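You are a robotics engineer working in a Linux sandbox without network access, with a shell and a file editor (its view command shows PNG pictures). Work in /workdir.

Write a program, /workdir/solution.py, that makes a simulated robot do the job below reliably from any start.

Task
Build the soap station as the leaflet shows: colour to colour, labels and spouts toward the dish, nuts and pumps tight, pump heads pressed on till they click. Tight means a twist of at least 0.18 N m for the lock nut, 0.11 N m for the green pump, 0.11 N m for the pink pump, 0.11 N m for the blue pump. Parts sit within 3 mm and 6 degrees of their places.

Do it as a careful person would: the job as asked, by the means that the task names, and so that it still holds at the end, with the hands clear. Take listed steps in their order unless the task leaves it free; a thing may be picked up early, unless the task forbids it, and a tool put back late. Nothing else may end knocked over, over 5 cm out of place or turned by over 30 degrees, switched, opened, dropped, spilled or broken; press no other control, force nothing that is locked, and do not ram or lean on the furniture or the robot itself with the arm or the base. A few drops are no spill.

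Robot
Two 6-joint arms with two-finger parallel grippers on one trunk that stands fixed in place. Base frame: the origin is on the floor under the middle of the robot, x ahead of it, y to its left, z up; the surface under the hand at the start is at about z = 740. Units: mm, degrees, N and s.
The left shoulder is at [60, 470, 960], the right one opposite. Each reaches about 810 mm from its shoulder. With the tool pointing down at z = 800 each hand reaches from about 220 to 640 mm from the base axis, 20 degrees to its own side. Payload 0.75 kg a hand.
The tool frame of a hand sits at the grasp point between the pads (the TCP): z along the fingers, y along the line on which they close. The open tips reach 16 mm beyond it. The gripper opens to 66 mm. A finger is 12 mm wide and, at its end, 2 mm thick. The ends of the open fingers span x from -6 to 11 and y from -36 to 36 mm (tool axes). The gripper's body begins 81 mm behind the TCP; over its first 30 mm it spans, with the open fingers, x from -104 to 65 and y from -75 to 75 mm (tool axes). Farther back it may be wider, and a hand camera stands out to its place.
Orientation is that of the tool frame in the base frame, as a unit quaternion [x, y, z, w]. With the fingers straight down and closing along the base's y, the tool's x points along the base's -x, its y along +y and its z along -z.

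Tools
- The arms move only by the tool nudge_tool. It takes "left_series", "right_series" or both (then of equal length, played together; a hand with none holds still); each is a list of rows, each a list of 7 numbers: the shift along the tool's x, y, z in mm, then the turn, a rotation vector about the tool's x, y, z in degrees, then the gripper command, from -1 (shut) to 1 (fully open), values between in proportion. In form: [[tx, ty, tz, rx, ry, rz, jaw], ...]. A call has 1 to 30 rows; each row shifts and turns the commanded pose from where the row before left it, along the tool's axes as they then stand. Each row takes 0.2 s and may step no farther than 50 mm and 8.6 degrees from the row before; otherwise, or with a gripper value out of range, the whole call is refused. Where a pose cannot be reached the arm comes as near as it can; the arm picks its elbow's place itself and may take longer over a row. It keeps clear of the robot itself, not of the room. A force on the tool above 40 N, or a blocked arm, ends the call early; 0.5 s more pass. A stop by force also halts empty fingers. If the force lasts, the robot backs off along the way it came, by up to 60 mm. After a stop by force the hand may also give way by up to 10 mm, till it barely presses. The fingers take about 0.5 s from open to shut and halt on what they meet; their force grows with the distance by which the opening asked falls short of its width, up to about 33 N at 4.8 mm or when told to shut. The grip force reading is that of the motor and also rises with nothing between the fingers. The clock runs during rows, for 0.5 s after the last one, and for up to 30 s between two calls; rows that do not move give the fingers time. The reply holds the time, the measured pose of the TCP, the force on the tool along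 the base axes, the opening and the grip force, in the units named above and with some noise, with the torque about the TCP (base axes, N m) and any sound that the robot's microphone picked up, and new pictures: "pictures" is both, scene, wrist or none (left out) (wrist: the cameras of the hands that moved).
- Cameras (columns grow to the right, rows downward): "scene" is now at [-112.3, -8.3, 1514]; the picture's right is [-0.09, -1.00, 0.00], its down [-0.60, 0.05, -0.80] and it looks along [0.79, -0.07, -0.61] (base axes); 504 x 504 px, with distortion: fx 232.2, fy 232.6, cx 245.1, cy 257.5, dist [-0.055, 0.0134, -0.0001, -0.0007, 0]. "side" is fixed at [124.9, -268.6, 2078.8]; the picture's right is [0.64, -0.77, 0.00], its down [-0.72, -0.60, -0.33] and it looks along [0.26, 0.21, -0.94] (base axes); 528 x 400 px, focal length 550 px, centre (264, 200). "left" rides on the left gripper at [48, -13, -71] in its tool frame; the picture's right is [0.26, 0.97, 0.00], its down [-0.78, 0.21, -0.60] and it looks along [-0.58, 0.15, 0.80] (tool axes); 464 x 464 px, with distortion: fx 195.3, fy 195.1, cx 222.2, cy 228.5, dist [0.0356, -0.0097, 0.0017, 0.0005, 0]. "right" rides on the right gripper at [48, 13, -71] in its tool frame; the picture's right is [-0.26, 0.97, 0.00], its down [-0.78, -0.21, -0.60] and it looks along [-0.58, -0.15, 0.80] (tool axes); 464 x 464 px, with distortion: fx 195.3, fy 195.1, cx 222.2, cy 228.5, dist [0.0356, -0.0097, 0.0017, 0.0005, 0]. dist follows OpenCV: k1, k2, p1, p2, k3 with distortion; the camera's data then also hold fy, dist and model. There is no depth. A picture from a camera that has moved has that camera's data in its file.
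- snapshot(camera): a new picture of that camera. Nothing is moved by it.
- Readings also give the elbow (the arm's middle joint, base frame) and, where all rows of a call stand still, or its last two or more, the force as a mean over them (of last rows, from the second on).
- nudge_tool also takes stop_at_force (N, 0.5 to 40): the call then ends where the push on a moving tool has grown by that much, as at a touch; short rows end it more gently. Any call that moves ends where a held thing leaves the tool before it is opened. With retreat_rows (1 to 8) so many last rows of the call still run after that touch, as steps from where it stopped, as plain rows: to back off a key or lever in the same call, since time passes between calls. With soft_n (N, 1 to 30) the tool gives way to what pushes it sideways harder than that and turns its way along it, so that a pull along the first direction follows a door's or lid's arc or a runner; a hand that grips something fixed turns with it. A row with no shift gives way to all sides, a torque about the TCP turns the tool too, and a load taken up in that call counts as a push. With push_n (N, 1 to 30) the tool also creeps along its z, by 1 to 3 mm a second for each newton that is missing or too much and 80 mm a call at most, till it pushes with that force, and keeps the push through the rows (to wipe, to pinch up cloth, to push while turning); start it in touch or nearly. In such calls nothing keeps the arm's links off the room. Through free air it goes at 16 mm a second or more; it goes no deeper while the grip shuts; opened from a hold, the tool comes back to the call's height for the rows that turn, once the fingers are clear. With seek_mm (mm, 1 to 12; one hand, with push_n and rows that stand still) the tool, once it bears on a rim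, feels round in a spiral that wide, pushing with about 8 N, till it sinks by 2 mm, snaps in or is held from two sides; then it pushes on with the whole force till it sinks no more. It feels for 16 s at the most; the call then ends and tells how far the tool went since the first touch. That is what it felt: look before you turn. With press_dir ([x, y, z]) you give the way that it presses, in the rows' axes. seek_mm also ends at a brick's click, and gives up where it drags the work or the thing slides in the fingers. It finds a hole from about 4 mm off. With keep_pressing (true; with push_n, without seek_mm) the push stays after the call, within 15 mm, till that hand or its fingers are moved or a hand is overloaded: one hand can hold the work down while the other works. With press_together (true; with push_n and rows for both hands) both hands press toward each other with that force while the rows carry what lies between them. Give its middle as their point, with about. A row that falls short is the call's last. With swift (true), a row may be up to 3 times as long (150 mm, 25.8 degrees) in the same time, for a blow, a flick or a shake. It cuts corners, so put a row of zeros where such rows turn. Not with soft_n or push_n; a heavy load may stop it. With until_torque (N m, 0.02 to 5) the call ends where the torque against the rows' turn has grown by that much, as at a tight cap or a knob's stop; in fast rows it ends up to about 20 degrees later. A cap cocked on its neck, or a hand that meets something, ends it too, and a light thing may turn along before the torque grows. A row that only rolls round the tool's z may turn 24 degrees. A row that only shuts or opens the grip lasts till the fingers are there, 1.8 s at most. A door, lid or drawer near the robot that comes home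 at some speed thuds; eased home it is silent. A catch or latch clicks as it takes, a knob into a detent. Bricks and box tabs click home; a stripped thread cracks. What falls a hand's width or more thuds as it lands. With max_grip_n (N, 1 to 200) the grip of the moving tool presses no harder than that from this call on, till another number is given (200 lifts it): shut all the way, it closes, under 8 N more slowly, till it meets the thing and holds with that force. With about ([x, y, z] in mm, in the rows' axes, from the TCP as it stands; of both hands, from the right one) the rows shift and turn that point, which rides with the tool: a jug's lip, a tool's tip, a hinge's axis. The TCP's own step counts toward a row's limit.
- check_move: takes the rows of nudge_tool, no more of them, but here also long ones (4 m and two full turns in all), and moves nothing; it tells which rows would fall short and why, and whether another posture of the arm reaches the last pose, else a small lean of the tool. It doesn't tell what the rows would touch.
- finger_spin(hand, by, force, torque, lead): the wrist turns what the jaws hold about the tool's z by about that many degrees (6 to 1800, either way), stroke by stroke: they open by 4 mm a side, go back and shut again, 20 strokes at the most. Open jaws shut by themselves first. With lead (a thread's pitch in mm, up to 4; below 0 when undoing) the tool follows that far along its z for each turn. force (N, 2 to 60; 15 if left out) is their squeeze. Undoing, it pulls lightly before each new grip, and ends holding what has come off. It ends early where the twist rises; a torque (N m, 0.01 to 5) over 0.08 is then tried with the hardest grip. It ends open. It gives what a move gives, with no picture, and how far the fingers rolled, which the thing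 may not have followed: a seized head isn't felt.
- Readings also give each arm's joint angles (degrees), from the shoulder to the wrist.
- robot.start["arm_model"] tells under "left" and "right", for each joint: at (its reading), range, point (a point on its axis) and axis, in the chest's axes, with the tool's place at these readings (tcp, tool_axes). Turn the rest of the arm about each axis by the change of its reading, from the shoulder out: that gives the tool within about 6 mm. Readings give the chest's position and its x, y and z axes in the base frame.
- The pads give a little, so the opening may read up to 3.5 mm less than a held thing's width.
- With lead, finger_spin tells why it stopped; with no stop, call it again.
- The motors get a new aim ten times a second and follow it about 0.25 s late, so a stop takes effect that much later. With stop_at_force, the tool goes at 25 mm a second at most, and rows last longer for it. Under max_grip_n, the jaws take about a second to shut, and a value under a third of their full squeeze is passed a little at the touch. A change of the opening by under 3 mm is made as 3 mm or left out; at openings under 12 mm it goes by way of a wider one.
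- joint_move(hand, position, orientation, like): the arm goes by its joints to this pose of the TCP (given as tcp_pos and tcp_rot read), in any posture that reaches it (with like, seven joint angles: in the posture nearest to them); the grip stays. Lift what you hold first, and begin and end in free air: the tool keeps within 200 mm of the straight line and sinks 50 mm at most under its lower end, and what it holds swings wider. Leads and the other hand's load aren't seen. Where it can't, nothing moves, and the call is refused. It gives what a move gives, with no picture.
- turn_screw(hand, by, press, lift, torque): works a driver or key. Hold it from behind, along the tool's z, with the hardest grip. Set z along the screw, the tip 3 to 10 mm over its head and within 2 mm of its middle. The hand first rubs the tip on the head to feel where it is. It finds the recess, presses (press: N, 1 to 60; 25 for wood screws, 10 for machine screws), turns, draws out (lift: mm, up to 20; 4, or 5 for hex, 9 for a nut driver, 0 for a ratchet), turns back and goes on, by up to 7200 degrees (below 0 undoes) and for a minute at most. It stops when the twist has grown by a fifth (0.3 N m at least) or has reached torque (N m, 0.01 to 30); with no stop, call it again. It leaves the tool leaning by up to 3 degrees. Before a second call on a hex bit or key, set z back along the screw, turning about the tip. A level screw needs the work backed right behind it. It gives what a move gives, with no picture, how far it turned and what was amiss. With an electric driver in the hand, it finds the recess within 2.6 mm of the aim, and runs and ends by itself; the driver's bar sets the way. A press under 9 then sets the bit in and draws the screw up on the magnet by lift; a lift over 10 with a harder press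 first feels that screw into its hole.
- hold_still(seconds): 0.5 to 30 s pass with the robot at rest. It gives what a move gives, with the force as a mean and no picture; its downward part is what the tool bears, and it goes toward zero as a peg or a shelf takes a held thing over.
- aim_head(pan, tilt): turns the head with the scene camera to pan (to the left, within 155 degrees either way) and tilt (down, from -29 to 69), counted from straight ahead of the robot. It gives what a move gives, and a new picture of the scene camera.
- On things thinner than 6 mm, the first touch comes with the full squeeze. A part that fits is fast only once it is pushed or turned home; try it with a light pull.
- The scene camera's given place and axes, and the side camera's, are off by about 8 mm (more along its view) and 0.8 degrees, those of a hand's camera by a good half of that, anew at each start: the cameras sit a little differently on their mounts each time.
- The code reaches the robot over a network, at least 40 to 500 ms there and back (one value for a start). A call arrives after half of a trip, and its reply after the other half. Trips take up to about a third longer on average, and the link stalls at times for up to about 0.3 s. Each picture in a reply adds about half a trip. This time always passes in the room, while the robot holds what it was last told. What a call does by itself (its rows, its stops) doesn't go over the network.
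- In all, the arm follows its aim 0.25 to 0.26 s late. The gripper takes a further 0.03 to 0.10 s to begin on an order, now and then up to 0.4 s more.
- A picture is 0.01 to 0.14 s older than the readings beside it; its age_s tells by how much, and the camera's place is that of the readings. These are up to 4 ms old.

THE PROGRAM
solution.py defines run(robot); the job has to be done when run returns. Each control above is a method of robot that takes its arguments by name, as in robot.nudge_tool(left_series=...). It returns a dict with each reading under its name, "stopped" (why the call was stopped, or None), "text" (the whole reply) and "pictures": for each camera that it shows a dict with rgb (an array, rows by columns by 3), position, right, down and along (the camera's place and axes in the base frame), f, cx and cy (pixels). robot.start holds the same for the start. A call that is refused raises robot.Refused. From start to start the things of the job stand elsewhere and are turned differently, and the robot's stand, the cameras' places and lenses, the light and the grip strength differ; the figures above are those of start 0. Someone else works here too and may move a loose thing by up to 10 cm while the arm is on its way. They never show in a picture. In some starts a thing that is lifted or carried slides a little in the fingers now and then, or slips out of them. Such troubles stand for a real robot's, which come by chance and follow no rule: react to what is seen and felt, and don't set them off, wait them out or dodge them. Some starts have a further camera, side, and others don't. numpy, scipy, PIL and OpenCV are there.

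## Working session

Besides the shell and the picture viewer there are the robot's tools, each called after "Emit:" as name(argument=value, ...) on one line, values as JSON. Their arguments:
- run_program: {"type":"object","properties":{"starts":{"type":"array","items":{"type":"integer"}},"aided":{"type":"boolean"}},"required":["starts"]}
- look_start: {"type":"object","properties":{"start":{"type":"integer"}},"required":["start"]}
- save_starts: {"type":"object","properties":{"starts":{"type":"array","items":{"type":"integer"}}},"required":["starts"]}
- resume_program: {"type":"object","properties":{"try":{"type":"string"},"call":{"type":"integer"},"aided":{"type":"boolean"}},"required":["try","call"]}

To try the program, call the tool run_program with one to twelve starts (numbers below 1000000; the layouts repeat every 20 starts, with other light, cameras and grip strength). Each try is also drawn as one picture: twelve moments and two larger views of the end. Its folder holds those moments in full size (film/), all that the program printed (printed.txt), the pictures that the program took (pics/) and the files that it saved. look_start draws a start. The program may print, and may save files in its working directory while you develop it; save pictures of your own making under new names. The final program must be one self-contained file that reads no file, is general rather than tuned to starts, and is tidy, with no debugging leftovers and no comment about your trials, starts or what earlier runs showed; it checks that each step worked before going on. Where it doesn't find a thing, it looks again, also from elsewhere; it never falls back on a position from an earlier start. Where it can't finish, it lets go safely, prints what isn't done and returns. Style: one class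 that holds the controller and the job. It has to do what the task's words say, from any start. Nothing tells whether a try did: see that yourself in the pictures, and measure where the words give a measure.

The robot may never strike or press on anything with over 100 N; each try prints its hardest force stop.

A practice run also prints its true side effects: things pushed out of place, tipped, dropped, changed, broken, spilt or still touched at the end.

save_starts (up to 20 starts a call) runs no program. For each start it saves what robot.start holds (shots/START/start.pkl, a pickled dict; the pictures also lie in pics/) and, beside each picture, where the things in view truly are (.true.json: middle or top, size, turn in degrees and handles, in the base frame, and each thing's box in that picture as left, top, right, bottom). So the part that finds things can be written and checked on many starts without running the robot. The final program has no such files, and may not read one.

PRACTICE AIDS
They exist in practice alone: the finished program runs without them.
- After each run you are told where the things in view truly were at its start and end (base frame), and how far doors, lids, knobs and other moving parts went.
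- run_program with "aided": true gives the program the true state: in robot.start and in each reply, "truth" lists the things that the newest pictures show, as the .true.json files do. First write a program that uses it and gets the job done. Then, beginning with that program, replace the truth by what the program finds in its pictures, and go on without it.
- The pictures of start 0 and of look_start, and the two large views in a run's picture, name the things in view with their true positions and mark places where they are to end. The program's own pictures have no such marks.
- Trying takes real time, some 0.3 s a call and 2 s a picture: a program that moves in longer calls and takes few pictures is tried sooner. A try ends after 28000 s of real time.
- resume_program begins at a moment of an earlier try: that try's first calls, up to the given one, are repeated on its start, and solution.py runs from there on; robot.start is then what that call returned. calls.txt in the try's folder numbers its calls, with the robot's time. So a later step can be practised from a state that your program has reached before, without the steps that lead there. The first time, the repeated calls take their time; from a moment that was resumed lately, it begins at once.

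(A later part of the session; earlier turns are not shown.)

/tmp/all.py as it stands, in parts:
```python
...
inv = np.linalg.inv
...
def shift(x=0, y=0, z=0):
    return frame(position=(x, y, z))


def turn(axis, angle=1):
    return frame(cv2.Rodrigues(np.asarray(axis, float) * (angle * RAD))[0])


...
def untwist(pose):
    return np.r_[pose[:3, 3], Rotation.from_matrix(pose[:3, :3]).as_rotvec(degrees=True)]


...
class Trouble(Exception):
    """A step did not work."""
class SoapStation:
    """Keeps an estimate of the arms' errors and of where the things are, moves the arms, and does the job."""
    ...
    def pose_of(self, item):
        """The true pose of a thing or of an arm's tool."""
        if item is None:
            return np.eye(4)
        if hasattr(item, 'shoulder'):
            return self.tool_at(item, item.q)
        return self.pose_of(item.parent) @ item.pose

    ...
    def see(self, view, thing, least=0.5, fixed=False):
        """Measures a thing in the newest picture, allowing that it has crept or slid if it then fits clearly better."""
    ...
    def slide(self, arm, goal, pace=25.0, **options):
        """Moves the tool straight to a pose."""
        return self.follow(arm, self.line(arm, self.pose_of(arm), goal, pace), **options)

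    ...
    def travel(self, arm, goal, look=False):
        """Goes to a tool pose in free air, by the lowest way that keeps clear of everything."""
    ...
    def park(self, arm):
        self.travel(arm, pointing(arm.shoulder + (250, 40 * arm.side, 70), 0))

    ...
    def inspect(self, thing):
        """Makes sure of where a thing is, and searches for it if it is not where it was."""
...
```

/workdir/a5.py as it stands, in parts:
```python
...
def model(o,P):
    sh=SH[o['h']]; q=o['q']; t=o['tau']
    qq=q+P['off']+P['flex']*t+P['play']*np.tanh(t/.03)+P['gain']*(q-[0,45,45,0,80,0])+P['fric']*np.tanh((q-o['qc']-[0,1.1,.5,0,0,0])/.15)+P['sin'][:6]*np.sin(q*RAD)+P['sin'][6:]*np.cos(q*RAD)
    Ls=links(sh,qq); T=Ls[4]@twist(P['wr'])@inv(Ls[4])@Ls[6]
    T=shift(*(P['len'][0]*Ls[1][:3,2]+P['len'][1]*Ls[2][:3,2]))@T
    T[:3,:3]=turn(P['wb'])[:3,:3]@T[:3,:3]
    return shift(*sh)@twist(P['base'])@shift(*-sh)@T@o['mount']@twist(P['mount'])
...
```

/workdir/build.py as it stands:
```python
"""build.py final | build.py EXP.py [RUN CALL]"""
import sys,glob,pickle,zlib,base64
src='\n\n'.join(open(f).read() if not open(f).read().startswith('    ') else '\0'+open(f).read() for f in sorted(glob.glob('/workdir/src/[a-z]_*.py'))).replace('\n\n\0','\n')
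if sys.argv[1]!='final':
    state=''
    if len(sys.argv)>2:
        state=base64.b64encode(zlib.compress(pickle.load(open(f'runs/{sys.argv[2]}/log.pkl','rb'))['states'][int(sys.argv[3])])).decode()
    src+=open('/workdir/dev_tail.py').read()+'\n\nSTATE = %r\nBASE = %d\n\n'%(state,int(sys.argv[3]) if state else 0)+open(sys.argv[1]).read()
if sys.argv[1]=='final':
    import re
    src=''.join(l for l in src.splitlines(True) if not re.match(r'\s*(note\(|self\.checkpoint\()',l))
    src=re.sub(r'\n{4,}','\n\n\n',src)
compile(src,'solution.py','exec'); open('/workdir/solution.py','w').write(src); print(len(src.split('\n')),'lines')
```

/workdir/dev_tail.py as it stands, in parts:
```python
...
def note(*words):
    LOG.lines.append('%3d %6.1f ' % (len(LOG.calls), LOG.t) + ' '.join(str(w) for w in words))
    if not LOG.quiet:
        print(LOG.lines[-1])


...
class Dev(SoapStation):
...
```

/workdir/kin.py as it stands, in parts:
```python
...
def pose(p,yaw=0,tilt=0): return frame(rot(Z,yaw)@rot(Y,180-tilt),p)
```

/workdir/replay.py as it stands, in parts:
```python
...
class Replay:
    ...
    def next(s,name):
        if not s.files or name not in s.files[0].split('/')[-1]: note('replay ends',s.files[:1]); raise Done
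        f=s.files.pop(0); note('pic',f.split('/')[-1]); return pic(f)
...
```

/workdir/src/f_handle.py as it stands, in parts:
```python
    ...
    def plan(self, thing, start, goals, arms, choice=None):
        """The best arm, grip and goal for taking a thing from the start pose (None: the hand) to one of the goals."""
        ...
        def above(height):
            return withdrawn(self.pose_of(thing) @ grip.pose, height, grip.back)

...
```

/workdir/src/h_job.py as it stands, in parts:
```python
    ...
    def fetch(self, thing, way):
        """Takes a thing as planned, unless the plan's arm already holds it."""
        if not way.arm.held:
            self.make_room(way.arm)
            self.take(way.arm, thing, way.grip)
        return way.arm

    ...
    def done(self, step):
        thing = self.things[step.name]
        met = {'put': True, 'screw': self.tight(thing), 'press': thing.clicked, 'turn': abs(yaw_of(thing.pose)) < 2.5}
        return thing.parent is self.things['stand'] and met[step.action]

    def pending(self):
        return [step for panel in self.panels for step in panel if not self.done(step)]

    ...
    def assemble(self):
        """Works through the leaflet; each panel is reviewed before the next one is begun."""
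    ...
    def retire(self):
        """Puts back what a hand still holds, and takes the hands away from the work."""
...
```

```bash
cd /workdir && cat > x15.py <<'E'
def experiment(s):
    for st in s.pending(): st.costs=None
    step=s.pending()[0]; step.tries=0
    fails=[1]
    def insert(self, arm, above, watch, f=SoapStation.insert):
        if fails:
            fails.pop(); self.slide(arm, above(arm.held.kind.entry+8), 6); raise Trouble('forced')
        return f(self, arm, above, watch)
    def plan_relay(self, thing, *a, f=SoapStation.plan_relay):
        way=f(self, thing, *a); note('plan_relay', way.cost)
        return Record(cost=np.inf) if thing.parent else way
    Dev.insert, Dev.plan_relay = insert, plan_relay
    class Enough(Exception): pass
    def checkpoint(self,label,f=Dev.checkpoint):
        f(self,label)
        if self.done(step): raise Enough()
    old=Dev.checkpoint; Dev.checkpoint=checkpoint
    try: s.assemble()
    except Enough: note('enough')
    except Trouble as t: note('GAVE UP',t)
    Dev.checkpoint=old
    stand=s.things['stand']
    for name in ('pink pump','blue pump','pink head'):
        st=next(x for x in s.pending() if x.name==name); thing=s.things[name]
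        goals=[s.pose_of(stand) @ st.seat @ turn(Z,yaw) for yaw in range(0,360,thing.model.period or 15)]
        way=s.plan(thing, thing.pose, goals, s.arms); note('plan',name,way.cost)
        if way.cost==np.inf: continue
        was=thing.pose.copy()
        arm=s.fetch(thing,way)
        s.see(s.travel(arm, shift(z=130) @ way.goal @ inv(thing.pose), look=True), thing)
        s.retire(); s.inspect(thing); note('back', untwist(inv(was) @ thing.pose)); s.checkpoint('back '+name)
    for arm in s.arms: s.park(arm)
E
python build.py x15.py 042_start271 303; ls -d /workdir/runs/042_start271
```

```text
2507 lines
/workdir/runs/042_start271
```

Emit:
resume_program(try="042_start271", call=303)

```text
start 271: the program ran to its end; ended at 1248 s after 163 calls; force stops 0; side effects: none; picture: runs/046_start271/film.png
truly, at the start (base frame, mm): soap station stand middle [572.0, 84.0, 800.0], turned -89.0 degrees; drip dish middle [526.0, -100.0, 752.0], turned 0.0 degrees; drip grid middle [539.0, -171.0, 754.0], turned -4.0 degrees; lock bar middle [576.0, -247.0, 760.0], turned 0.0 degrees; green pump bottle middle [612.0, 301.0, 800.0], turned -90.0 degrees; pink pump bottle middle [612.0, 449.0, 800.0], turned -90.0 degrees; blue pump bottle middle [639.0, 372.0, 800.0], turned 116.0 degrees; lock nut middle [646.0, -105.0, 753.0], turned -90.0 degrees; lock nut middle [646.0, -173.0, 753.0], turned -90.0 degrees; green pump middle [566.0, 358.0, 759.0], turned -124.0 degrees; green pump head middle [467.0, 300.0, 753.0], turned -25.0 degrees; pink pump middle [540.0, 301.0, 802.0], turned -90.0 degrees; pink pump head middle [467.0, 374.0, 753.0], turned -25.0 degrees; blue pump middle [540.0, 449.0, 802.0], turned -90.0 degrees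; blue pump head middle [467.0, 448.0, 753.0], turned -25.0 degrees; soap stand tray middle [576.0, -175.0, 748.0], turned -90.0 degrees
truly, at the end (base frame, mm): soap station stand middle [478.0, 73.0, 800.0], turned 92.0 degrees; drip dish middle [513.0, 74.0, 760.0], turned -88.0 degrees; drip grid middle [513.0, 73.0, 766.0], turned -88.0 degrees; lock bar middle [444.0, 70.0, 841.0], turned 92.0 degrees; green pump bottle middle [445.0, 15.0, 808.0], turned 92.0 degrees; pink pump bottle middle [444.0, 72.0, 808.0], turned 92.0 degrees; blue pump bottle middle [441.0, 128.0, 808.0], turned 91.0 degrees; lock nut middle [439.0, 177.0, 862.0], turned -93.0 degrees; lock nut middle [447.0, -34.0, 862.0], turned -58.0 degrees; green pump middle [564.0, 361.0, 759.0], turned 125.0 degrees; green pump head middle [468.0, 299.0, 753.0], turned -25.0 degrees; pink pump middle [541.0, 301.0, 802.0], turned -90.0 degrees; pink pump head middle [468.0, 373.0, 753.0], turned -26.0 degrees; blue pump middle [540.0, 449.0, 802.0], turned -90.0 degrees; blue pump head middle [468.0, 447.0, 753.0], turned -25.0 degrees; pump bottle tray middle [577.0, 375.0, 779.0], turned -90.0 degrees
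```

```bash
cd /workdir && python tr.py 046_start271 | cut -c1-150 | head -90
```

```text
303 drag left 0 43.7 [57 35.1] 11 [478.8 131.1 740 0 -0.1 90] [477 65.3 740 0 0 90] [477 65.3 740 0 0 90]
312 gripped stand 42.9 of 43.7 [-0.9 0.8 0.8 -0.6 0 0.2]
313 hauled 3.5 [2.2 -1.8 1 0.9 1.3 1.3] 69 42.9 [-10.6, 19.2, 6.3]
314 hauled 3.7 [0.7 -1.8 1.5 1.2 1.8 1.3] 62 42.9 [-9.8, 21.8, 5.8]
319 locate bottle tray share 0.77 n 40 [583.5 373.2 739.9 0.4 0 0] 0
319 locate parts tray share 0.82 n 46 [575.7 -180.8 737.3 -0.3 -0.1 0.5] 0
319 dragged [480.2 70.7 740 0 0 92.1]
319 plan_relay 15.7
319 plan nut 2 14.2 right 50
328 gripped nut 2 24 of 24.6 [-2.1 -1 -0.7 0.4 -0.8 -0.4]
332 TROUBLE forced
339 locate bottle tray share 0.17 n 9 [574.2 352 740.2 0 0 -13.3] 0
339 locate parts tray share 0.84 n 59 [578.7 -178.2 738.9 0.2 0.2 1.3] 0
343 ===== put nut 2
343 plan_relay 14.7
343 give back nut 2
352 locate bottle tray share 0.61 n 28 [575.6 386.4 738.1 0.1 0 -0.1] 0
352 locate parts tray share 0.93 n 169 [575.3 -179.8 736.8 -0.1 0.2 0.8] 0
352 ===== put nut 2
352 plan_relay 15.3
352 relay nut 2 15.3 right 40 24.6 [547.1 -220.7 744 0 0 40.6]
361 gripped nut 2 23.4 of 24.6 [-0.3 0.4 0.3 -0.1 -0.2 0.8]
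369 locate bottle tray share 0.71 n 56 [578.4 379.4 737.6 0 0.1 -0.9] 0
369 locate parts tray share 0.88 n 97 [577.2 -178.5 736.5 0.4 1.1 0.6] 0
369 ===== put nut 2
369 plan_relay 13.3
369 plan nut 2 13.2 right 50
377 gripped nut 2 24 of 24.6 [-0.5 0 -0.5 0.4 -0.3 -0.1]
382 hover [0.4 -0.3 16.1 0.2 1.1 0.2] >14 >12.8 >8.2
386 down [0.3 -0.6 8.1 0.1 -0.1 0.1]
388 left [0 -0.3 8 0.1 0 0]
388 ===== put nut 2
388 enough
388 plan pink pump 0.9
400 gripped pink pump 29.1 of 30 [0.7 0.5 2.2 0.1 -0.1 0.2]
404 give back pink pump
415 locate bottle tray share 0.81 n 369 [578.8 375.8 736.5 -0.5 -0.7 0.1] 0
415 locate parts tray share 0.56 n 15 [575 -183.6 739.9 0 0 1.5] 0
415 back [0.8 0.2 -0.2 0 -0.7 -1.5]
415 ===== back pink pump
415 plan blue pump 0.8
425 gripped blue pump 28.8 of 30 [-1.2 0 0.4 -0.1 -0.2 0]
429 give back blue pump
441 locate bottle tray share 0.80 n 218 [580.3 373.4 736.7 -0.3 0.4 -0.4] 0
441 locate parts tray share 0.56 n 14 [594.5 -163.7 739 0 -0.1 92.7] 0
441 back [-0.1 0.9 -0.2 0.1 -0.4 -3.4]
441 ===== back blue pump
441 plan pink head 1.8
449 gripped pink head 21.6 of 22.8 [-0.1 -0.3 -0.9 0.1 0.4 0]
453 give back pink head
464 locate bottle tray share 0.83 n 314 [578.9 375.5 739.7 -0.1 0.4 0.1] 0
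464 locate parts tray share 0.38 n 6 [598.9 -193.9 739.6 0.1 -0.1 92.5] 0
464 back [1.4 -0.4 0.2 0 0.1 -1]
464 ===== back pink head
466 cpu 84
```

View /workdir/runs/046_start271/film.png

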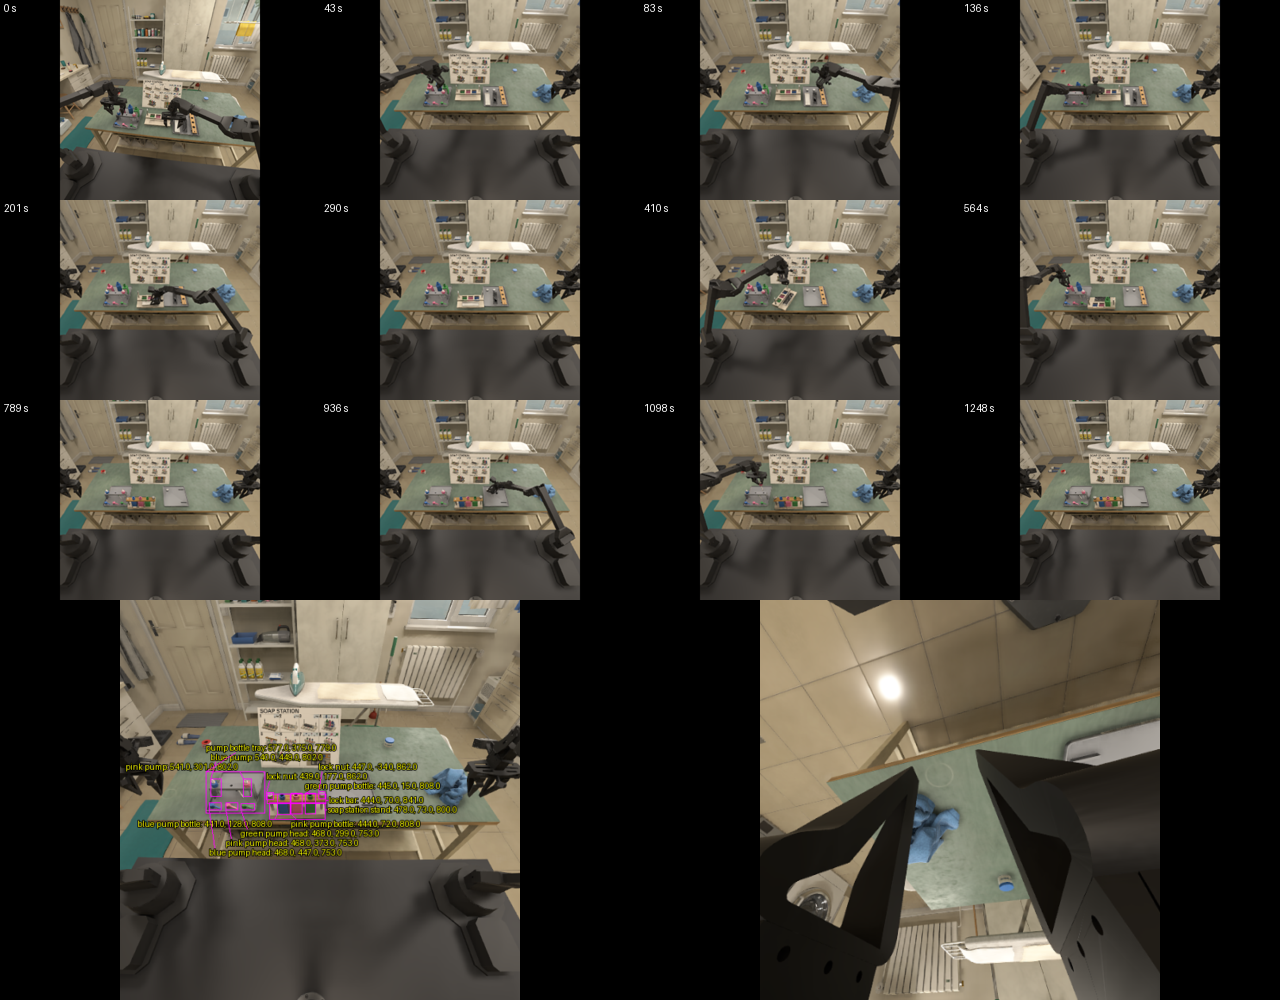

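```bash
cd /workdir && sed -n 43,57p src/g_survey.py; python build.py final && python lint.py; cp solution.py final_047.py; rm -rf src_047; cp -r src src_047; diff final_045.py solution.py
```

```text
    def check_trays(self, views):
        """Measures the trays anew; where one has clearly been pushed, what lies in it has gone along."""
        for tray in self.trays if views and self.panels else ():
            fit = self.locate(tray.name, self.posed(views), tray.pose[:3, 3], 30, 3)
            if fit.share < 0.65:
                continue
            moves = [fit.pose @ turn(Z, yaw) @ inv(tray.pose) for yaw in range(0, 360, tray.model.period)]
            move, rim = min(moves, key=lambda move: abs(yaw_of(move))), place(tray.pose, tray.model.corners)
            far = norm(place(move, rim) - rim, axis=1).max()
            if fit.count > (100 if far > 20 else 200):
                inside = [thing for thing in self.things.values()
                          if thing.parent is None and self.within(tray, thing.pose[:3, 3])]
                for thing in inside if far > 10 else [tray]:
                    thing.pose = move @ thing.pose

2329 lines
once: ['run', '__init__']
attrs never read {None}
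blank runs []
841c841
<                       tries=0, mishaps=0, checked=False)
---
>                       tries=0, mishaps=0, balked=False, checked=False)
1337c1337
<         held, thing.origin = self.grasp(arm, thing, grip), self.pose_of(thing)
---
>         held, thing.origin, thing.taken = self.grasp(arm, thing, grip), self.pose_of(thing), self.pose_of(arm)
2044,2045d2043
<         if way.cost == np.inf:
<             raise Trouble(f'the {thing.name} cannot be moved to a better place')
2047a2046,2064
>         self.set_down(arm, way.goal, above)
> 
>     def give_back(self, arm):
>         """Sets the held thing down where it was taken, foot first, with the hand turned as it was then."""
>         thing = arm.held
>         foot, lift = thing.model.corners[:, 2].min() * Z, thing.kind.lift
> 
>         def above(height):
>             point = foot * height / lift
>             aside = place(thing.origin, point) - place(thing.taken @ thing.pose, point)
>             return shift(*aside + height * Z) @ thing.taken
> 
>         self.see(self.travel(arm, above(lift + 10), look=True), thing)
>         self.steer(arm, lambda: above(lift), [thing], place(thing.pose, foot), 1.5, 2)
>         self.set_down(arm, thing.origin, above)
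> 
>     def set_down(self, arm, spot, above):
>         """Lowers the held thing onto a spot and lets go; above(height) is the tool's pose with it that high up."""
>         thing = arm.held
2050,2052c2067,2068
<         view = self.release(arm, thing, None, way.goal, np.ones(6))
<         self.see(view, self.add_thing(thing.name, way.goal, (3, 3, 0.7, 0.7, 0.7, 5)))
<         self.inspect(thing)
---
>         view = self.release(arm, thing, None, spot, np.ones(6))
>         self.see(view, self.add_thing(thing.name, spot, (3, 3, 0.7, 0.7, 0.7, 5)))
2099,2102d2114
<     @staticmethod
<     def present_grip(arm):
<         return Record(pose=inv(arm.held.pose), width=arm.width, tilt=0, cost=0, back=0)
< 
2104,2105c2116,2120
<         """Carries a thing to its seat on the stand, or else prepares for that."""
<         stand, thing = self.things['stand'], self.things[step.name]
---
>         """Carries a thing to its seat on the stand, or else prepares for that.
> 
>         What has not gone in is set down and taken anew; a pump, being hard to set down, gets more tries first.
>         """
>         stand, thing, pump = self.things['stand'], self.things[step.name], step.name.endswith('pump')
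2111,2113c2126,2130
<             arms, choice, lying = [thing.parent], [self.present_grip(thing.parent)], False
<             way = self.plan(thing, None, goals, arms, choice) if step.tries % 2 else Record(cost=np.inf)
<         awkward = way.cost > (4 if lying else DETOUR)
---
>             present = Record(pose=inv(thing.pose), width=thing.parent.width, tilt=0, cost=0, back=0)
>             arms, choice, lying = [thing.parent], [present], False
>             anew = step.tries % (4 if pump else 2) == 0
>             way = Record(cost=np.inf) if anew else self.plan(thing, None, goals, arms, choice)
>         awkward = step.balked or way.cost > (4 if lying else DETOUR)
2115c2132,2133
<         if way.cost < min(detour.cost + (-3 if lying and step.tries < 4 else step.tries), 2 * DETOUR):
---
>         haste = -2 * DETOUR if step.balked else -3 if lying and step.tries < 4 else step.tries
>         if way.cost < min(detour.cost + haste, 2 * DETOUR):
2119c2137
<         if detour.cost < (np.inf if step.stuck or lying else 30) or thing.parent:
---
>         if detour.cost < (np.inf if step.stuck or lying or thing.parent else 30):
2121c2139,2144
<             step.stuck = []
---
>             step.stuck, step.balked = [], False
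>             self.inspect(thing)
>         elif thing.parent:
>             self.give_back(thing.parent)
>             step.balked = not pump
>             self.inspect(thing)
2281c2304
<         """Sets down what a hand still holds, and takes the hands away from the work."""
---
>         """Puts back what a hand still holds, and takes the hands away from the work."""
2285c2308
<                 self.relay(arm.held, self.plan_relay(arm.held, [arm.held.origin], [arm], [self.present_grip(arm)]))
---
>                 self.give_back(arm)
```

Emit:
run_program(starts=[321,323,325,326,327,328,331,332,333,334,335,337])

```text
start 321: the program ran to its end; ended at 1569 s after 726 calls; force stops 0; side effects: none; picture: runs/047_start321/film.png
truly, at the start (base frame, mm): soap station stand middle [408.0, 61.0, 800.0], turned -34.0 degrees; drip dish middle [376.0, -150.0, 752.0], turned 0.0 degrees; drip grid middle [376.0, -225.0, 754.0], turned 0.0 degrees; lock bar middle [426.0, -297.0, 760.0], turned 0.0 degrees; green pump bottle middle [462.0, 251.0, 800.0], turned -90.0 degrees; pink pump bottle middle [496.0, 390.0, 800.0], turned -95.0 degrees; blue pump bottle middle [462.0, 325.0, 800.0], turned -90.0 degrees; lock nut middle [496.0, -155.0, 753.0], turned -90.0 degrees; lock nut middle [496.0, -223.0, 753.0], turned -90.0 degrees; green pump middle [390.0, 325.0, 802.0], turned -90.0 degrees; green pump head middle [317.0, 250.0, 753.0], turned -25.0 degrees; pink pump middle [390.0, 251.0, 802.0], turned -90.0 degrees; pink pump head middle [317.0, 324.0, 753.0], turned -25.0 degrees; blue pump middle [422.0, 433.0, 761.0], turned 75.0 degrees; blue pump head middle [317.0, 398.0, 753.0], turned -25.0 degrees; pump bottle tray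 middle [426.0, 325.0, 779.0], turned -90.0 degrees
truly, at the end (base frame, mm): soap station stand middle [377.0, 43.0, 800.0], turned 58.0 degrees; drip dish middle [406.0, 25.0, 760.0], turned 58.0 degrees; drip grid middle [406.0, 26.0, 766.0], turned 58.0 degrees; lock bar middle [347.0, 61.0, 841.0], turned 58.0 degrees; green pump bottle middle [317.0, 13.0, 808.0], turned 60.0 degrees; pink pump bottle middle [347.0, 62.0, 808.0], turned 60.0 degrees; blue pump bottle middle [377.0, 111.0, 808.0], turned 58.0 degrees; lock nut middle [402.0, 152.0, 855.0], turned 10.0 degrees; lock nut middle [291.0, -29.0, 855.0], turned -97.0 degrees; green pump middle [317.0, 13.0, 833.0], turned -105.0 degrees; green pump head middle [335.0, 2.0, 885.0], turned 58.0 degrees; pink pump middle [347.0, 62.0, 833.0], turned -122.0 degrees; pink pump head middle [365.0, 50.0, 885.0], turned 57.0 degrees; blue pump middle [377.0, 111.0, 833.0], turned 18.0 degrees; blue pump head middle [395.0, 99.0, 885.0], turned 58.0 degrees; pump bottle tray middle [425.0, 327.0, 779.0], turned -91.0 degrees
The soap station is built.

start 323: the program ran to its end; ended at 2266 s after 990 calls; force stops 0; side effects: none; picture: runs/047_start323/film.png
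truly, at the start (base frame, mm): soap station stand middle [581.0, 72.0, 800.0], turned -2.0 degrees; drip dish middle [526.0, -150.0, 752.0], turned 0.0 degrees; drip grid middle [526.0, -225.0, 754.0], turned 0.0 degrees; lock bar middle [576.0, -297.0, 760.0], turned 0.0 degrees; green pump bottle middle [612.0, 251.0, 800.0], turned -90.0 degrees; pink pump bottle middle [633.0, 401.0, 800.0], turned -176.0 degrees; blue pump bottle middle [612.0, 325.0, 800.0], turned -90.0 degrees; lock nut middle [646.0, -155.0, 753.0], turned -90.0 degrees; lock nut middle [652.0, -205.0, 753.0], turned -131.0 degrees; green pump middle [540.0, 325.0, 802.0], turned -90.0 degrees; green pump head middle [467.0, 250.0, 753.0], turned -25.0 degrees; pink pump middle [540.0, 251.0, 802.0], turned -90.0 degrees; pink pump head middle [467.0, 324.0, 753.0], turned -25.0 degrees; blue pump middle [540.0, 399.0, 802.0], turned -90.0 degrees; blue pump head middle [467.0, 398.0, 753.0], turned -25.0 degrees; pump bottle tray middle [576.0, 325.0, 779.0], turned -90.0 degrees
truly, at the end (base frame, mm): soap station stand middle [485.0, 81.0, 800.0], turned 82.0 degrees; drip dish middle [518.0, 76.0, 760.0], turned 82.0 degrees; drip grid middle [518.0, 75.0, 766.0], turned 82.0 degrees; lock bar middle [450.0, 85.0, 841.0], turned 82.0 degrees; green pump bottle middle [442.0, 29.0, 808.0], turned 83.0 degrees; pink pump bottle middle [450.0, 86.0, 808.0], turned 82.0 degrees; blue pump bottle middle [458.0, 143.0, 808.0], turned 81.0 degrees; lock nut middle [464.0, 191.0, 855.0], turned -85.0 degrees; lock nut middle [436.0, -19.0, 855.0], turned -111.0 degrees; green pump middle [442.0, 29.0, 833.0], turned -171.0 degrees; green pump head middle [463.0, 27.0, 885.0], turned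 84.0 degrees; pink pump middle [450.0, 86.0, 833.0], turned -143.0 degrees; pink pump head middle [471.0, 83.0, 885.0], turned 83.0 degrees; blue pump middle [458.0, 143.0, 833.0], turned -112.0 degrees; blue pump head middle [479.0, 140.0, 885.0], turned 83.0 degrees; pump bottle tray middle [577.0, 326.0, 779.0], turned -90.0 degrees
The soap station is built.

start 325: the program ran to its end; ended at 1758 s after 776 calls; force stops 0; side effects: none; picture: runs/047_start325/film.png
truly, at the start (base frame, mm): soap station stand middle [433.0, 87.0, 800.0], turned 142.0 degrees; drip dish middle [361.0, -102.0, 752.0], turned 1.0 degrees; drip grid middle [363.0, -177.0, 754.0], turned 1.0 degrees; lock bar middle [414.0, -248.0, 760.0], turned 1.0 degrees; green pump bottle middle [462.0, 301.0, 800.0], turned -90.0 degrees; pink pump bottle middle [462.0, 449.0, 800.0], turned -90.0 degrees; blue pump bottle middle [499.0, 367.0, 800.0], turned 134.0 degrees; lock nut middle [501.0, -97.0, 753.0], turned 31.0 degrees; lock nut middle [461.0, -169.0, 753.0], turned -179.0 degrees; green pump middle [390.0, 375.0, 802.0], turned -90.0 degrees; green pump head middle [317.0, 300.0, 753.0], turned -25.0 degrees; pink pump middle [390.0, 301.0, 802.0], turned -90.0 degrees; pink pump head middle [317.0, 374.0, 753.0], turned -25.0 degrees; blue pump middle [390.0, 449.0, 802.0], turned -90.0 degrees; blue pump head middle [317.0, 448.0, 753.0], turned -25.0 degrees; pump bottle tray middle [426.0, 375.0, 779.0], turned -90.0 degrees
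truly, at the end (base frame, mm): soap station stand middle [333.0, 91.0, 800.0], turned 84.0 degrees; drip dish middle [366.0, 88.0, 760.0], turned -96.0 degrees; drip grid middle [365.0, 87.0, 766.0], turned -96.0 degrees; lock bar middle [299.0, 95.0, 841.0], turned -96.0 degrees; green pump bottle middle [293.0, 38.0, 808.0], turned 84.0 degrees; pink pump bottle middle [298.0, 94.0, 808.0], turned 84.0 degrees; blue pump bottle middle [304.0, 151.0, 808.0], turned 84.0 degrees; lock nut middle [288.0, -11.0, 855.0], turned 22.0 degrees; lock nut middle [309.0, 200.0, 855.0], turned 104.0 degrees; green pump middle [293.0, 38.0, 833.0], turned -141.0 degrees; green pump head middle [314.0, 36.0, 886.0], turned 84.0 degrees; pink pump middle [298.0, 94.0, 833.0], turned -125.0 degrees; pink pump head middle [319.0, 92.0, 886.0], turned 84.0 degrees; blue pump middle [304.0, 151.0, 833.0], turned -139.0 degrees; blue pump head middle [325.0, 150.0, 885.0], turned 86.0 degrees; pump bottle tray middle [425.0, 377.0, 779.0], turned -90.0 degrees
The soap station is built.

start 326: the program ran to its end; ended at 2018 s after 798 calls; force stops 0; side effects: none; picture: runs/047_start326/film.png
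truly, at the start (base frame, mm): soap station stand middle [475.0, 128.0, 800.0], turned 87.0 degrees; drip dish middle [426.0, -50.0, 752.0], turned 0.0 degrees; drip grid middle [426.0, -125.0, 754.0], turned 0.0 degrees; lock bar middle [476.0, -197.0, 760.0], turned 0.0 degrees; green pump bottle middle [512.0, 351.0, 800.0], turned -90.0 degrees; pink pump bottle middle [512.0, 499.0, 800.0], turned -90.0 degrees; blue pump bottle middle [512.0, 425.0, 800.0], turned -90.0 degrees; lock nut middle [546.0, -55.0, 753.0], turned -90.0 degrees; lock nut middle [527.0, -105.0, 753.0], turned -172.0 degrees; green pump middle [440.0, 425.0, 802.0], turned -90.0 degrees; green pump head middle [367.0, 350.0, 753.0], turned -25.0 degrees; pink pump middle [440.0, 351.0, 802.0], turned -90.0 degrees; pink pump head middle [367.0, 424.0, 753.0], turned -25.0 degrees; blue pump middle [569.0, 498.0, 759.0], turned 85.0 degrees; blue pump head middle [367.0, 498.0, 753.0], turned -25.0 degrees; soap stand tray middle [476.0, -125.0, 748.0], turned -90.0 degrees
truly, at the end (base frame, mm): soap station stand middle [456.0, 133.0, 800.0], turned 73.0 degrees; drip dish middle [488.0, 123.0, 760.0], turned 72.0 degrees; drip grid middle [487.0, 122.0, 766.0], turned 72.0 degrees; lock bar middle [423.0, 144.0, 841.0], turned 72.0 degrees; green pump bottle middle [405.0, 90.0, 808.0], turned 72.0 degrees; pink pump bottle middle [422.0, 143.0, 808.0], turned 73.0 degrees; blue pump bottle middle [440.0, 198.0, 808.0], turned 73.0 degrees; lock nut middle [454.0, 245.0, 855.0], turned 71.0 degrees; lock nut middle [391.0, 42.0, 855.0], turned 179.0 degrees; green pump middle [405.0, 90.0, 833.0], turned -136.0 degrees; green pump head middle [425.0, 83.0, 885.0], turned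 73.0 degrees; pink pump middle [422.0, 143.0, 833.0], turned -121.0 degrees; pink pump head middle [442.0, 137.0, 885.0], turned 73.0 degrees; blue pump middle [440.0, 198.0, 833.0], turned 16.0 degrees; blue pump head middle [460.0, 191.0, 885.0], turned 73.0 degrees; pump bottle tray middle [473.0, 426.0, 779.0], turned -89.0 degrees
The soap station is built.

start 327: the program ran to its end; ended at 1606 s after 776 calls; force stops 0; side effects: none; picture: runs/047_start327/film.png
truly, at the start (base frame, mm): soap station stand middle [460.0, 83.0, 800.0], turned 173.0 degrees; drip dish middle [372.0, -99.0, 752.0], turned 1.0 degrees; drip grid middle [373.0, -174.0, 754.0], turned 1.0 degrees; lock bar middle [424.0, -246.0, 760.0], turned 1.0 degrees; green pump bottle middle [462.0, 301.0, 800.0], turned -90.0 degrees; pink pump bottle middle [462.0, 449.0, 800.0], turned -90.0 degrees; blue pump bottle middle [489.0, 375.0, 800.0], turned 150.0 degrees; lock nut middle [492.0, -103.0, 753.0], turned -89.0 degrees; lock nut middle [493.0, -171.0, 753.0], turned -89.0 degrees; green pump middle [390.0, 375.0, 802.0], turned -90.0 degrees; green pump head middle [317.0, 300.0, 753.0], turned -25.0 degrees; pink pump middle [390.0, 301.0, 802.0], turned -90.0 degrees; pink pump head middle [317.0, 374.0, 753.0], turned -25.0 degrees; blue pump middle [390.0, 449.0, 802.0], turned -90.0 degrees; blue pump head middle [317.0, 448.0, 753.0], turned -25.0 degrees; soap stand tray middle [423.0, -174.0, 748.0], turned -89.0 degrees
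truly, at the end (base frame, mm): soap station stand middle [337.0, 87.0, 800.0], turned 88.0 degrees; drip dish middle [371.0, 85.0, 760.0], turned -92.0 degrees; drip grid middle [371.0, 85.0, 766.0], turned -92.0 degrees; lock bar middle [303.0, 88.0, 841.0], turned -92.0 degrees; green pump bottle middle [301.0, 31.0, 808.0], turned 90.0 degrees; pink pump bottle middle [303.0, 88.0, 808.0], turned 88.0 degrees; blue pump bottle middle [304.0, 145.0, 808.0], turned 88.0 degrees; lock nut middle [305.0, 194.0, 855.0], turned -4.0 degrees; lock nut middle [300.0, -18.0, 855.0], turned -139.0 degrees; green pump middle [301.0, 31.0, 833.0], turned -136.0 degrees; green pump head middle [322.0, 30.0, 887.0], turned 88.0 degrees; pink pump middle [303.0, 88.0, 833.0], turned -129.0 degrees; pink pump head middle [324.0, 87.0, 886.0], turned 87.0 degrees; blue pump middle [304.0, 145.0, 833.0], turned -166.0 degrees; blue pump head middle [325.0, 144.0, 885.0], turned 89.0 degrees; pump bottle tray middle [426.0, 376.0, 779.0], turned -90.0 degrees
The soap station is built.

start 328: the program ran to its end; ended at 2011 s after 987 calls; force stops 1, the hardest at 45 N; side effects: none; picture: runs/047_start328/film.png
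truly, at the start (base frame, mm): soap station stand middle [602.0, 104.0, 800.0], turned 124.0 degrees; drip dish middle [526.0, -100.0, 752.0], turned 0.0 degrees; drip grid middle [526.0, -175.0, 754.0], turned 0.0 degrees; lock bar middle [576.0, -247.0, 760.0], turned 0.0 degrees; green pump bottle middle [612.0, 301.0, 800.0], turned -90.0 degrees; pink pump bottle middle [612.0, 449.0, 800.0], turned -90.0 degrees; blue pump bottle middle [628.0, 367.0, 800.0], turned -157.0 degrees; lock nut middle [668.0, -108.0, 753.0], turned -26.0 degrees; lock nut middle [655.0, -189.0, 753.0], turned -76.0 degrees; green pump middle [540.0, 375.0, 802.0], turned -90.0 degrees; green pump head middle [467.0, 300.0, 753.0], turned -25.0 degrees; pink pump middle [540.0, 301.0, 802.0], turned -90.0 degrees; pink pump head middle [467.0, 374.0, 753.0], turned -25.0 degrees; blue pump middle [540.0, 449.0, 802.0], turned -90.0 degrees; blue pump head middle [467.0, 448.0, 753.0], turned -25.0 degrees; pump bottle tray middle [576.0, 375.0, 779.0], turned -90.0 degrees
truly, at the end (base frame, mm): soap station stand middle [531.0, 122.0, 800.0], turned 60.0 degrees; drip dish middle [560.0, 105.0, 760.0], turned 61.0 degrees; drip grid middle [559.0, 104.0, 766.0], turned 61.0 degrees; lock bar middle [501.0, 139.0, 841.0], turned 60.0 degrees; green pump bottle middle [472.0, 90.0, 808.0], turned 59.0 degrees; pink pump bottle middle [500.0, 139.0, 808.0], turned 60.0 degrees; blue pump bottle middle [529.0, 189.0, 808.0], turned 59.0 degrees; lock nut middle [448.0, 47.0, 855.0], turned 6.0 degrees; lock nut middle [553.0, 231.0, 855.0], turned 83.0 degrees; green pump middle [472.0, 90.0, 833.0], turned -126.0 degrees; green pump head middle [491.0, 79.0, 886.0], turned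 61.0 degrees; pink pump middle [500.0, 139.0, 833.0], turned -135.0 degrees; pink pump head middle [519.0, 128.0, 885.0], turned 60.0 degrees; blue pump middle [529.0, 189.0, 833.0], turned -106.0 degrees; blue pump head middle [547.0, 178.0, 888.0], turned 61.0 degrees; pump bottle tray middle [575.0, 377.0, 779.0], turned -90.0 degrees
The soap station is built.

start 331: the program ran to its end; ended at 2133 s after 940 calls; force stops 0; side effects: none; picture: runs/047_start331/film.png
truly, at the start (base frame, mm): soap station stand middle [572.0, 84.0, 800.0], turned -89.0 degrees; drip dish middle [526.0, -100.0, 752.0], turned 0.0 degrees; drip grid middle [539.0, -171.0, 754.0], turned -4.0 degrees; lock bar middle [576.0, -247.0, 760.0], turned 0.0 degrees; green pump bottle middle [612.0, 301.0, 800.0], turned -90.0 degrees; pink pump bottle middle [612.0, 449.0, 800.0], turned -90.0 degrees; blue pump bottle middle [639.0, 372.0, 800.0], turned 116.0 degrees; lock nut middle [646.0, -105.0, 753.0], turned -90.0 degrees; lock nut middle [646.0, -173.0, 753.0], turned -90.0 degrees; green pump middle [566.0, 358.0, 759.0], turned -124.0 degrees; green pump head middle [467.0, 300.0, 753.0], turned -25.0 degrees; pink pump middle [540.0, 301.0, 802.0], turned -90.0 degrees; pink pump head middle [467.0, 374.0, 753.0], turned -25.0 degrees; blue pump middle [540.0, 449.0, 802.0], turned -90.0 degrees; blue pump head middle [467.0, 448.0, 753.0], turned -25.0 degrees; soap stand tray middle [576.0, -175.0, 748.0], turned -90.0 degrees
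truly, at the end (base frame, mm): soap station stand middle [504.0, 129.0, 800.0], turned 56.0 degrees; drip dish middle [532.0, 110.0, 760.0], turned -124.0 degrees; drip grid middle [532.0, 109.0, 766.0], turned -123.0 degrees; lock bar middle [475.0, 148.0, 841.0], turned 56.0 degrees; green pump bottle middle [444.0, 101.0, 808.0], turned 56.0 degrees; pink pump bottle middle [475.0, 149.0, 808.0], turned 56.0 degrees; blue pump bottle middle [507.0, 196.0, 808.0], turned 55.0 degrees; lock nut middle [416.0, 61.0, 855.0], turned -116.0 degrees; lock nut middle [534.0, 236.0, 855.0], turned -81.0 degrees; green pump middle [444.0, 101.0, 834.0], turned -13.0 degrees; green pump head middle [462.0, 90.0, 886.0], turned 57.0 degrees; pink pump middle [475.0, 149.0, 833.0], turned -121.0 degrees; pink pump head middle [492.0, 137.0, 885.0], turned 56.0 degrees; blue pump middle [507.0, 196.0, 833.0], turned -125.0 degrees; blue pump head middle [524.0, 184.0, 887.0], turned 56.0 degrees; pump bottle tray middle [569.0, 379.0, 779.0], turned -90.0 degrees
The soap station is built.

start 332: the program ran to its end; ended at 4222 s after 1459 calls; force stops 0; side effects: ss head0 on the floor; picture: runs/047_start332/film.png
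truly, at the start (base frame, mm): soap station stand middle [470.0, 78.0, 800.0], turned -92.0 degrees; drip dish middle [426.0, -100.0, 752.0], turned 0.0 degrees; drip grid middle [426.0, -175.0, 754.0], turned 0.0 degrees; lock bar middle [476.0, -247.0, 760.0], turned 0.0 degrees; green pump bottle middle [512.0, 301.0, 800.0], turned -90.0 degrees; pink pump bottle middle [512.0, 449.0, 800.0], turned -90.0 degrees; blue pump bottle middle [512.0, 375.0, 800.0], turned -90.0 degrees; lock nut middle [546.0, -105.0, 753.0], turned -90.0 degrees; lock nut middle [546.0, -173.0, 753.0], turned -90.0 degrees; green pump middle [440.0, 375.0, 802.0], turned -90.0 degrees; green pump head middle [367.0, 300.0, 753.0], turned -25.0 degrees; pink pump middle [440.0, 301.0, 802.0], turned -90.0 degrees; pink pump head middle [367.0, 374.0, 753.0], turned -25.0 degrees; blue pump middle [440.0, 449.0, 802.0], turned -90.0 degrees; blue pump head middle [367.0, 448.0, 753.0], turned -25.0 degrees; pump bottle tray middle [476.0, 375.0, 779.0], turned -90.0 degrees
truly, at the end (base frame, mm): soap station stand middle [372.0, 76.0, 800.0], turned 83.0 degrees; drip dish middle [406.0, 72.0, 760.0], turned -97.0 degrees; drip grid middle [407.0, 71.0, 766.0], turned 83.0 degrees; lock bar middle [338.0, 79.0, 841.0], turned -97.0 degrees; green pump bottle middle [330.0, 24.0, 808.0], turned 83.0 degrees; pink pump bottle middle [337.0, 80.0, 808.0], turned 81.0 degrees; blue pump bottle middle [344.0, 136.0, 808.0], turned 82.0 degrees; lock nut middle [324.0, -25.0, 855.0], turned -132.0 degrees; lock nut middle [350.0, 185.0, 855.0], turned -8.0 degrees; green pump middle [330.0, 24.0, 833.0], turned -140.0 degrees; green pump head middle [434.0, 360.0, 8.0], turned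 -53.0 degrees; pink pump middle [337.0, 80.0, 833.0], turned -112.0 degrees; pink pump head middle [365.0, 375.0, 753.0], turned -25.0 degrees; blue pump middle [344.0, 136.0, 833.0], turned -143.0 degrees; blue pump head middle [366.0, 449.0, 753.0], turned -25.0 degrees; pump bottle tray middle [474.0, 376.0, 779.0], turned -90.0 degrees
Stopped: the green head was tried too often
Not done: put green head, press green head, put pink head, press pink head, put blue head, press blue head, turn green head, turn pink head, turn blue head.

start 333: the program ran to its end; ended at 1873 s after 789 calls; force stops 0; side effects: none; picture: runs/047_start333/film.png
truly, at the start (base frame, mm): soap station stand middle [452.0, -51.0, 800.0], turned 104.0 degrees; drip dish middle [376.0, -250.0, 752.0], turned 0.0 degrees; drip grid middle [376.0, -325.0, 754.0], turned 0.0 degrees; lock bar middle [426.0, -397.0, 760.0], turned 0.0 degrees; green pump bottle middle [462.0, 151.0, 800.0], turned -90.0 degrees; pink pump bottle middle [502.0, 298.0, 800.0], turned 58.0 degrees; blue pump bottle middle [504.0, 225.0, 800.0], turned -93.0 degrees; lock nut middle [496.0, -255.0, 753.0], turned -90.0 degrees; lock nut middle [485.0, -312.0, 753.0], turned -56.0 degrees; green pump middle [390.0, 225.0, 802.0], turned -90.0 degrees; green pump head middle [317.0, 150.0, 753.0], turned -25.0 degrees; pink pump middle [390.0, 151.0, 802.0], turned -90.0 degrees; pink pump head middle [317.0, 224.0, 753.0], turned -25.0 degrees; blue pump middle [390.0, 299.0, 802.0], turned -90.0 degrees; blue pump head middle [317.0, 298.0, 753.0], turned -25.0 degrees; pump bottle tray middle [426.0, 225.0, 779.0], turned -90.0 degrees
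truly, at the end (base frame, mm): soap station stand middle [338.0, -38.0, 800.0], turned -94.0 degrees; drip dish middle [305.0, -35.0, 760.0], turned 86.0 degrees; drip grid middle [306.0, -34.0, 766.0], turned 86.0 degrees; lock bar middle [373.0, -40.0, 841.0], turned 86.0 degrees; green pump bottle middle [377.0, 17.0, 808.0], turned -94.0 degrees; pink pump bottle middle [373.0, -40.0, 808.0], turned -94.0 degrees; blue pump bottle middle [368.0, -98.0, 808.0], turned -94.0 degrees; lock nut middle [381.0, 65.0, 855.0], turned -160.0 degrees; lock nut middle [365.0, -146.0, 855.0], turned -65.0 degrees; green pump middle [377.0, 17.0, 833.0], turned -108.0 degrees; green pump head middle [355.0, 18.0, 885.0], turned -92.0 degrees; pink pump middle [373.0, -40.0, 833.0], turned -80.0 degrees; pink pump head middle [351.0, -39.0, 885.0], turned -93.0 degrees; blue pump middle [368.0, -98.0, 833.0], turned -77.0 degrees; blue pump head middle [347.0, -97.0, 888.0], turned -92.0 degrees; soap stand tray middle [426.0, -325.0, 748.0], turned -90.0 degrees
The soap station is built.

start 334: the program ran to its end; ended at 1612 s after 775 calls; force stops 0; side effects: none; picture: runs/047_start334/film.png
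truly, at the start (base frame, mm): soap station stand middle [427.0, -15.0, 800.0], turned 13.0 degrees; drip dish middle [376.0, -200.0, 752.0], turned 0.0 degrees; drip grid middle [376.0, -275.0, 754.0], turned 0.0 degrees; lock bar middle [426.0, -347.0, 760.0], turned 0.0 degrees; green pump bottle middle [462.0, 201.0, 800.0], turned -90.0 degrees; pink pump bottle middle [462.0, 349.0, 800.0], turned -90.0 degrees; blue pump bottle middle [462.0, 275.0, 800.0], turned -90.0 degrees; lock nut middle [517.0, -211.0, 753.0], turned 86.0 degrees; lock nut middle [495.0, -259.0, 753.0], turned 79.0 degrees; green pump middle [390.0, 275.0, 802.0], turned -90.0 degrees; green pump head middle [317.0, 200.0, 753.0], turned -25.0 degrees; pink pump middle [390.0, 201.0, 802.0], turned -90.0 degrees; pink pump head middle [317.0, 274.0, 753.0], turned -25.0 degrees; blue pump middle [390.0, 349.0, 802.0], turned -90.0 degrees; blue pump head middle [317.0, 348.0, 753.0], turned -25.0 degrees; pump bottle tray middle [426.0, 275.0, 779.0], turned -90.0 degrees
truly, at the end (base frame, mm): soap station stand middle [387.0, 3.0, 800.0], turned 53.0 degrees; drip dish middle [415.0, -17.0, 760.0], turned 53.0 degrees; drip grid middle [415.0, -18.0, 766.0], turned 53.0 degrees; lock bar middle [359.0, 24.0, 841.0], turned 53.0 degrees; green pump bottle middle [325.0, -21.0, 808.0], turned 53.0 degrees; pink pump bottle middle [360.0, 24.0, 808.0], turned 53.0 degrees; blue pump bottle middle [394.0, 70.0, 808.0], turned 53.0 degrees; lock nut middle [295.0, -60.0, 855.0], turned 73.0 degrees; lock nut middle [423.0, 109.0, 855.0], turned -156.0 degrees; green pump middle [325.0, -21.0, 833.0], turned -126.0 degrees; green pump head middle [342.0, -34.0, 885.0], turned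 52.0 degrees; pink pump middle [360.0, 24.0, 833.0], turned -96.0 degrees; pink pump head middle [376.0, 11.0, 885.0], turned 53.0 degrees; blue pump middle [394.0, 70.0, 833.0], turned -125.0 degrees; blue pump head middle [411.0, 57.0, 885.0], turned 52.0 degrees; pump bottle tray middle [426.0, 274.0, 779.0], turned -90.0 degrees
The soap station is built.

start 335: the program ran to its end; ended at 1325 s after 425 calls; force stops 0; side effects: none; picture: runs/047_start335/film.png
truly, at the start (base frame, mm): soap station stand middle [523.0, 45.0, 800.0], turned 20.0 degrees; drip dish middle [483.0, -154.0, 752.0], turned -7.0 degrees; drip grid middle [474.0, -228.0, 754.0], turned -7.0 degrees; lock bar middle [515.0, -306.0, 760.0], turned -7.0 degrees; green pump bottle middle [562.0, 251.0, 800.0], turned -90.0 degrees; pink pump bottle middle [576.0, 402.0, 800.0], turned -116.0 degrees; blue pump bottle middle [562.0, 325.0, 800.0], turned -90.0 degrees; lock nut middle [612.0, -182.0, 753.0], turned -180.0 degrees; lock nut middle [584.0, -227.0, 753.0], turned 96.0 degrees; green pump middle [490.0, 325.0, 802.0], turned -90.0 degrees; green pump head middle [417.0, 250.0, 753.0], turned -25.0 degrees; pink pump middle [490.0, 251.0, 802.0], turned -90.0 degrees; pink pump head middle [417.0, 324.0, 753.0], turned -25.0 degrees; blue pump middle [490.0, 399.0, 802.0], turned -90.0 degrees; blue pump head middle [417.0, 398.0, 753.0], turned -25.0 degrees; pump bottle tray middle [526.0, 325.0, 779.0], turned -90.0 degrees
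truly, at the end (base frame, mm): soap station stand middle [482.0, 60.0, 800.0], turned 69.0 degrees; drip dish middle [514.0, 48.0, 760.0], turned 68.0 degrees; drip grid middle [515.0, 47.0, 766.0], turned 68.0 degrees; lock bar middle [516.0, -303.0, 760.0], turned -7.0 degrees; green pump bottle middle [428.0, 21.0, 808.0], turned 69.0 degrees; pink pump bottle middle [449.0, 73.0, 808.0], turned 68.0 degrees; blue pump bottle middle [470.0, 127.0, 808.0], turned 69.0 degrees; lock nut middle [612.0, -182.0, 753.0], turned -180.0 degrees; lock nut middle [584.0, -227.0, 753.0], turned 96.0 degrees; green pump middle [490.0, 325.0, 802.0], turned -90.0 degrees; green pump head middle [417.0, 250.0, 753.0], turned -25.0 degrees; pink pump middle [490.0, 251.0, 802.0], turned -90.0 degrees; pink pump head middle [417.0, 324.0, 753.0], turned -25.0 degrees; blue pump middle [490.0, 399.0, 802.0], turned -90.0 degrees; blue pump head middle [417.0, 398.0, 753.0], turned -25.0 degrees; pump bottle tray middle [526.0, 325.0, 779.0], turned -90.0 degrees
Stopped: the bar was tried too often
Not done: put bar, put nut 1, put nut 2, screw nut 1, screw nut 2, put green pump, screw green pump, put pink pump, screw pink pump, put blue pump, screw blue pump, put green head, press green head, put pink head, press pink head, put blue head, press blue head, turn green head, turn pink head, turn blue head.

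start 337: the program ran to its end; ended at 1985 s after 802 calls; force stops 0; side effects: none; picture: runs/047_start337/film.png
truly, at the start (base frame, mm): soap station stand middle [561.0, 53.0, 800.0], turned 73.0 degrees; drip dish middle [476.0, -150.0, 752.0], turned 0.0 degrees; drip grid middle [476.0, -225.0, 754.0], turned 0.0 degrees; lock bar middle [526.0, -297.0, 760.0], turned 0.0 degrees; green pump bottle middle [562.0, 251.0, 800.0], turned -90.0 degrees; pink pump bottle middle [562.0, 399.0, 800.0], turned -90.0 degrees; blue pump bottle middle [562.0, 325.0, 800.0], turned -90.0 degrees; lock nut middle [579.0, -129.0, 753.0], turned -13.0 degrees; lock nut middle [596.0, -223.0, 753.0], turned -90.0 degrees; green pump middle [490.0, 325.0, 802.0], turned -90.0 degrees; green pump head middle [417.0, 250.0, 753.0], turned -25.0 degrees; pink pump middle [490.0, 251.0, 802.0], turned -90.0 degrees; pink pump head middle [417.0, 324.0, 753.0], turned -25.0 degrees; blue pump middle [490.0, 399.0, 802.0], turned -90.0 degrees; blue pump head middle [417.0, 398.0, 753.0], turned -25.0 degrees; soap stand tray middle [526.0, -225.0, 748.0], turned -90.0 degrees
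truly, at the end (base frame, mm): soap station stand middle [430.0, 78.0, 800.0], turned 94.0 degrees; drip dish middle [464.0, 81.0, 760.0], turned 94.0 degrees; drip grid middle [463.0, 80.0, 766.0], turned 94.0 degrees; lock bar middle [396.0, 76.0, 841.0], turned 94.0 degrees; green pump bottle middle [400.0, 18.0, 808.0], turned 94.0 degrees; pink pump bottle middle [395.0, 76.0, 808.0], turned 94.0 degrees; blue pump bottle middle [392.0, 132.0, 808.0], turned 94.0 degrees; lock nut middle [403.0, -30.0, 855.0], turned -26.0 degrees; lock nut middle [388.0, 181.0, 855.0], turned -166.0 degrees; green pump middle [400.0, 18.0, 833.0], turned -148.0 degrees; green pump head middle [421.0, 19.0, 885.0], turned 94.0 degrees; pink pump middle [395.0, 76.0, 833.0], turned -111.0 degrees; pink pump head middle [416.0, 77.0, 886.0], turned 93.0 degrees; blue pump middle [392.0, 132.0, 833.0], turned -117.0 degrees; blue pump head middle [413.0, 133.0, 885.0], turned 93.0 degrees; pump bottle tray middle [525.0, 336.0, 779.0], turned -92.0 degrees
The soap station is built.
```

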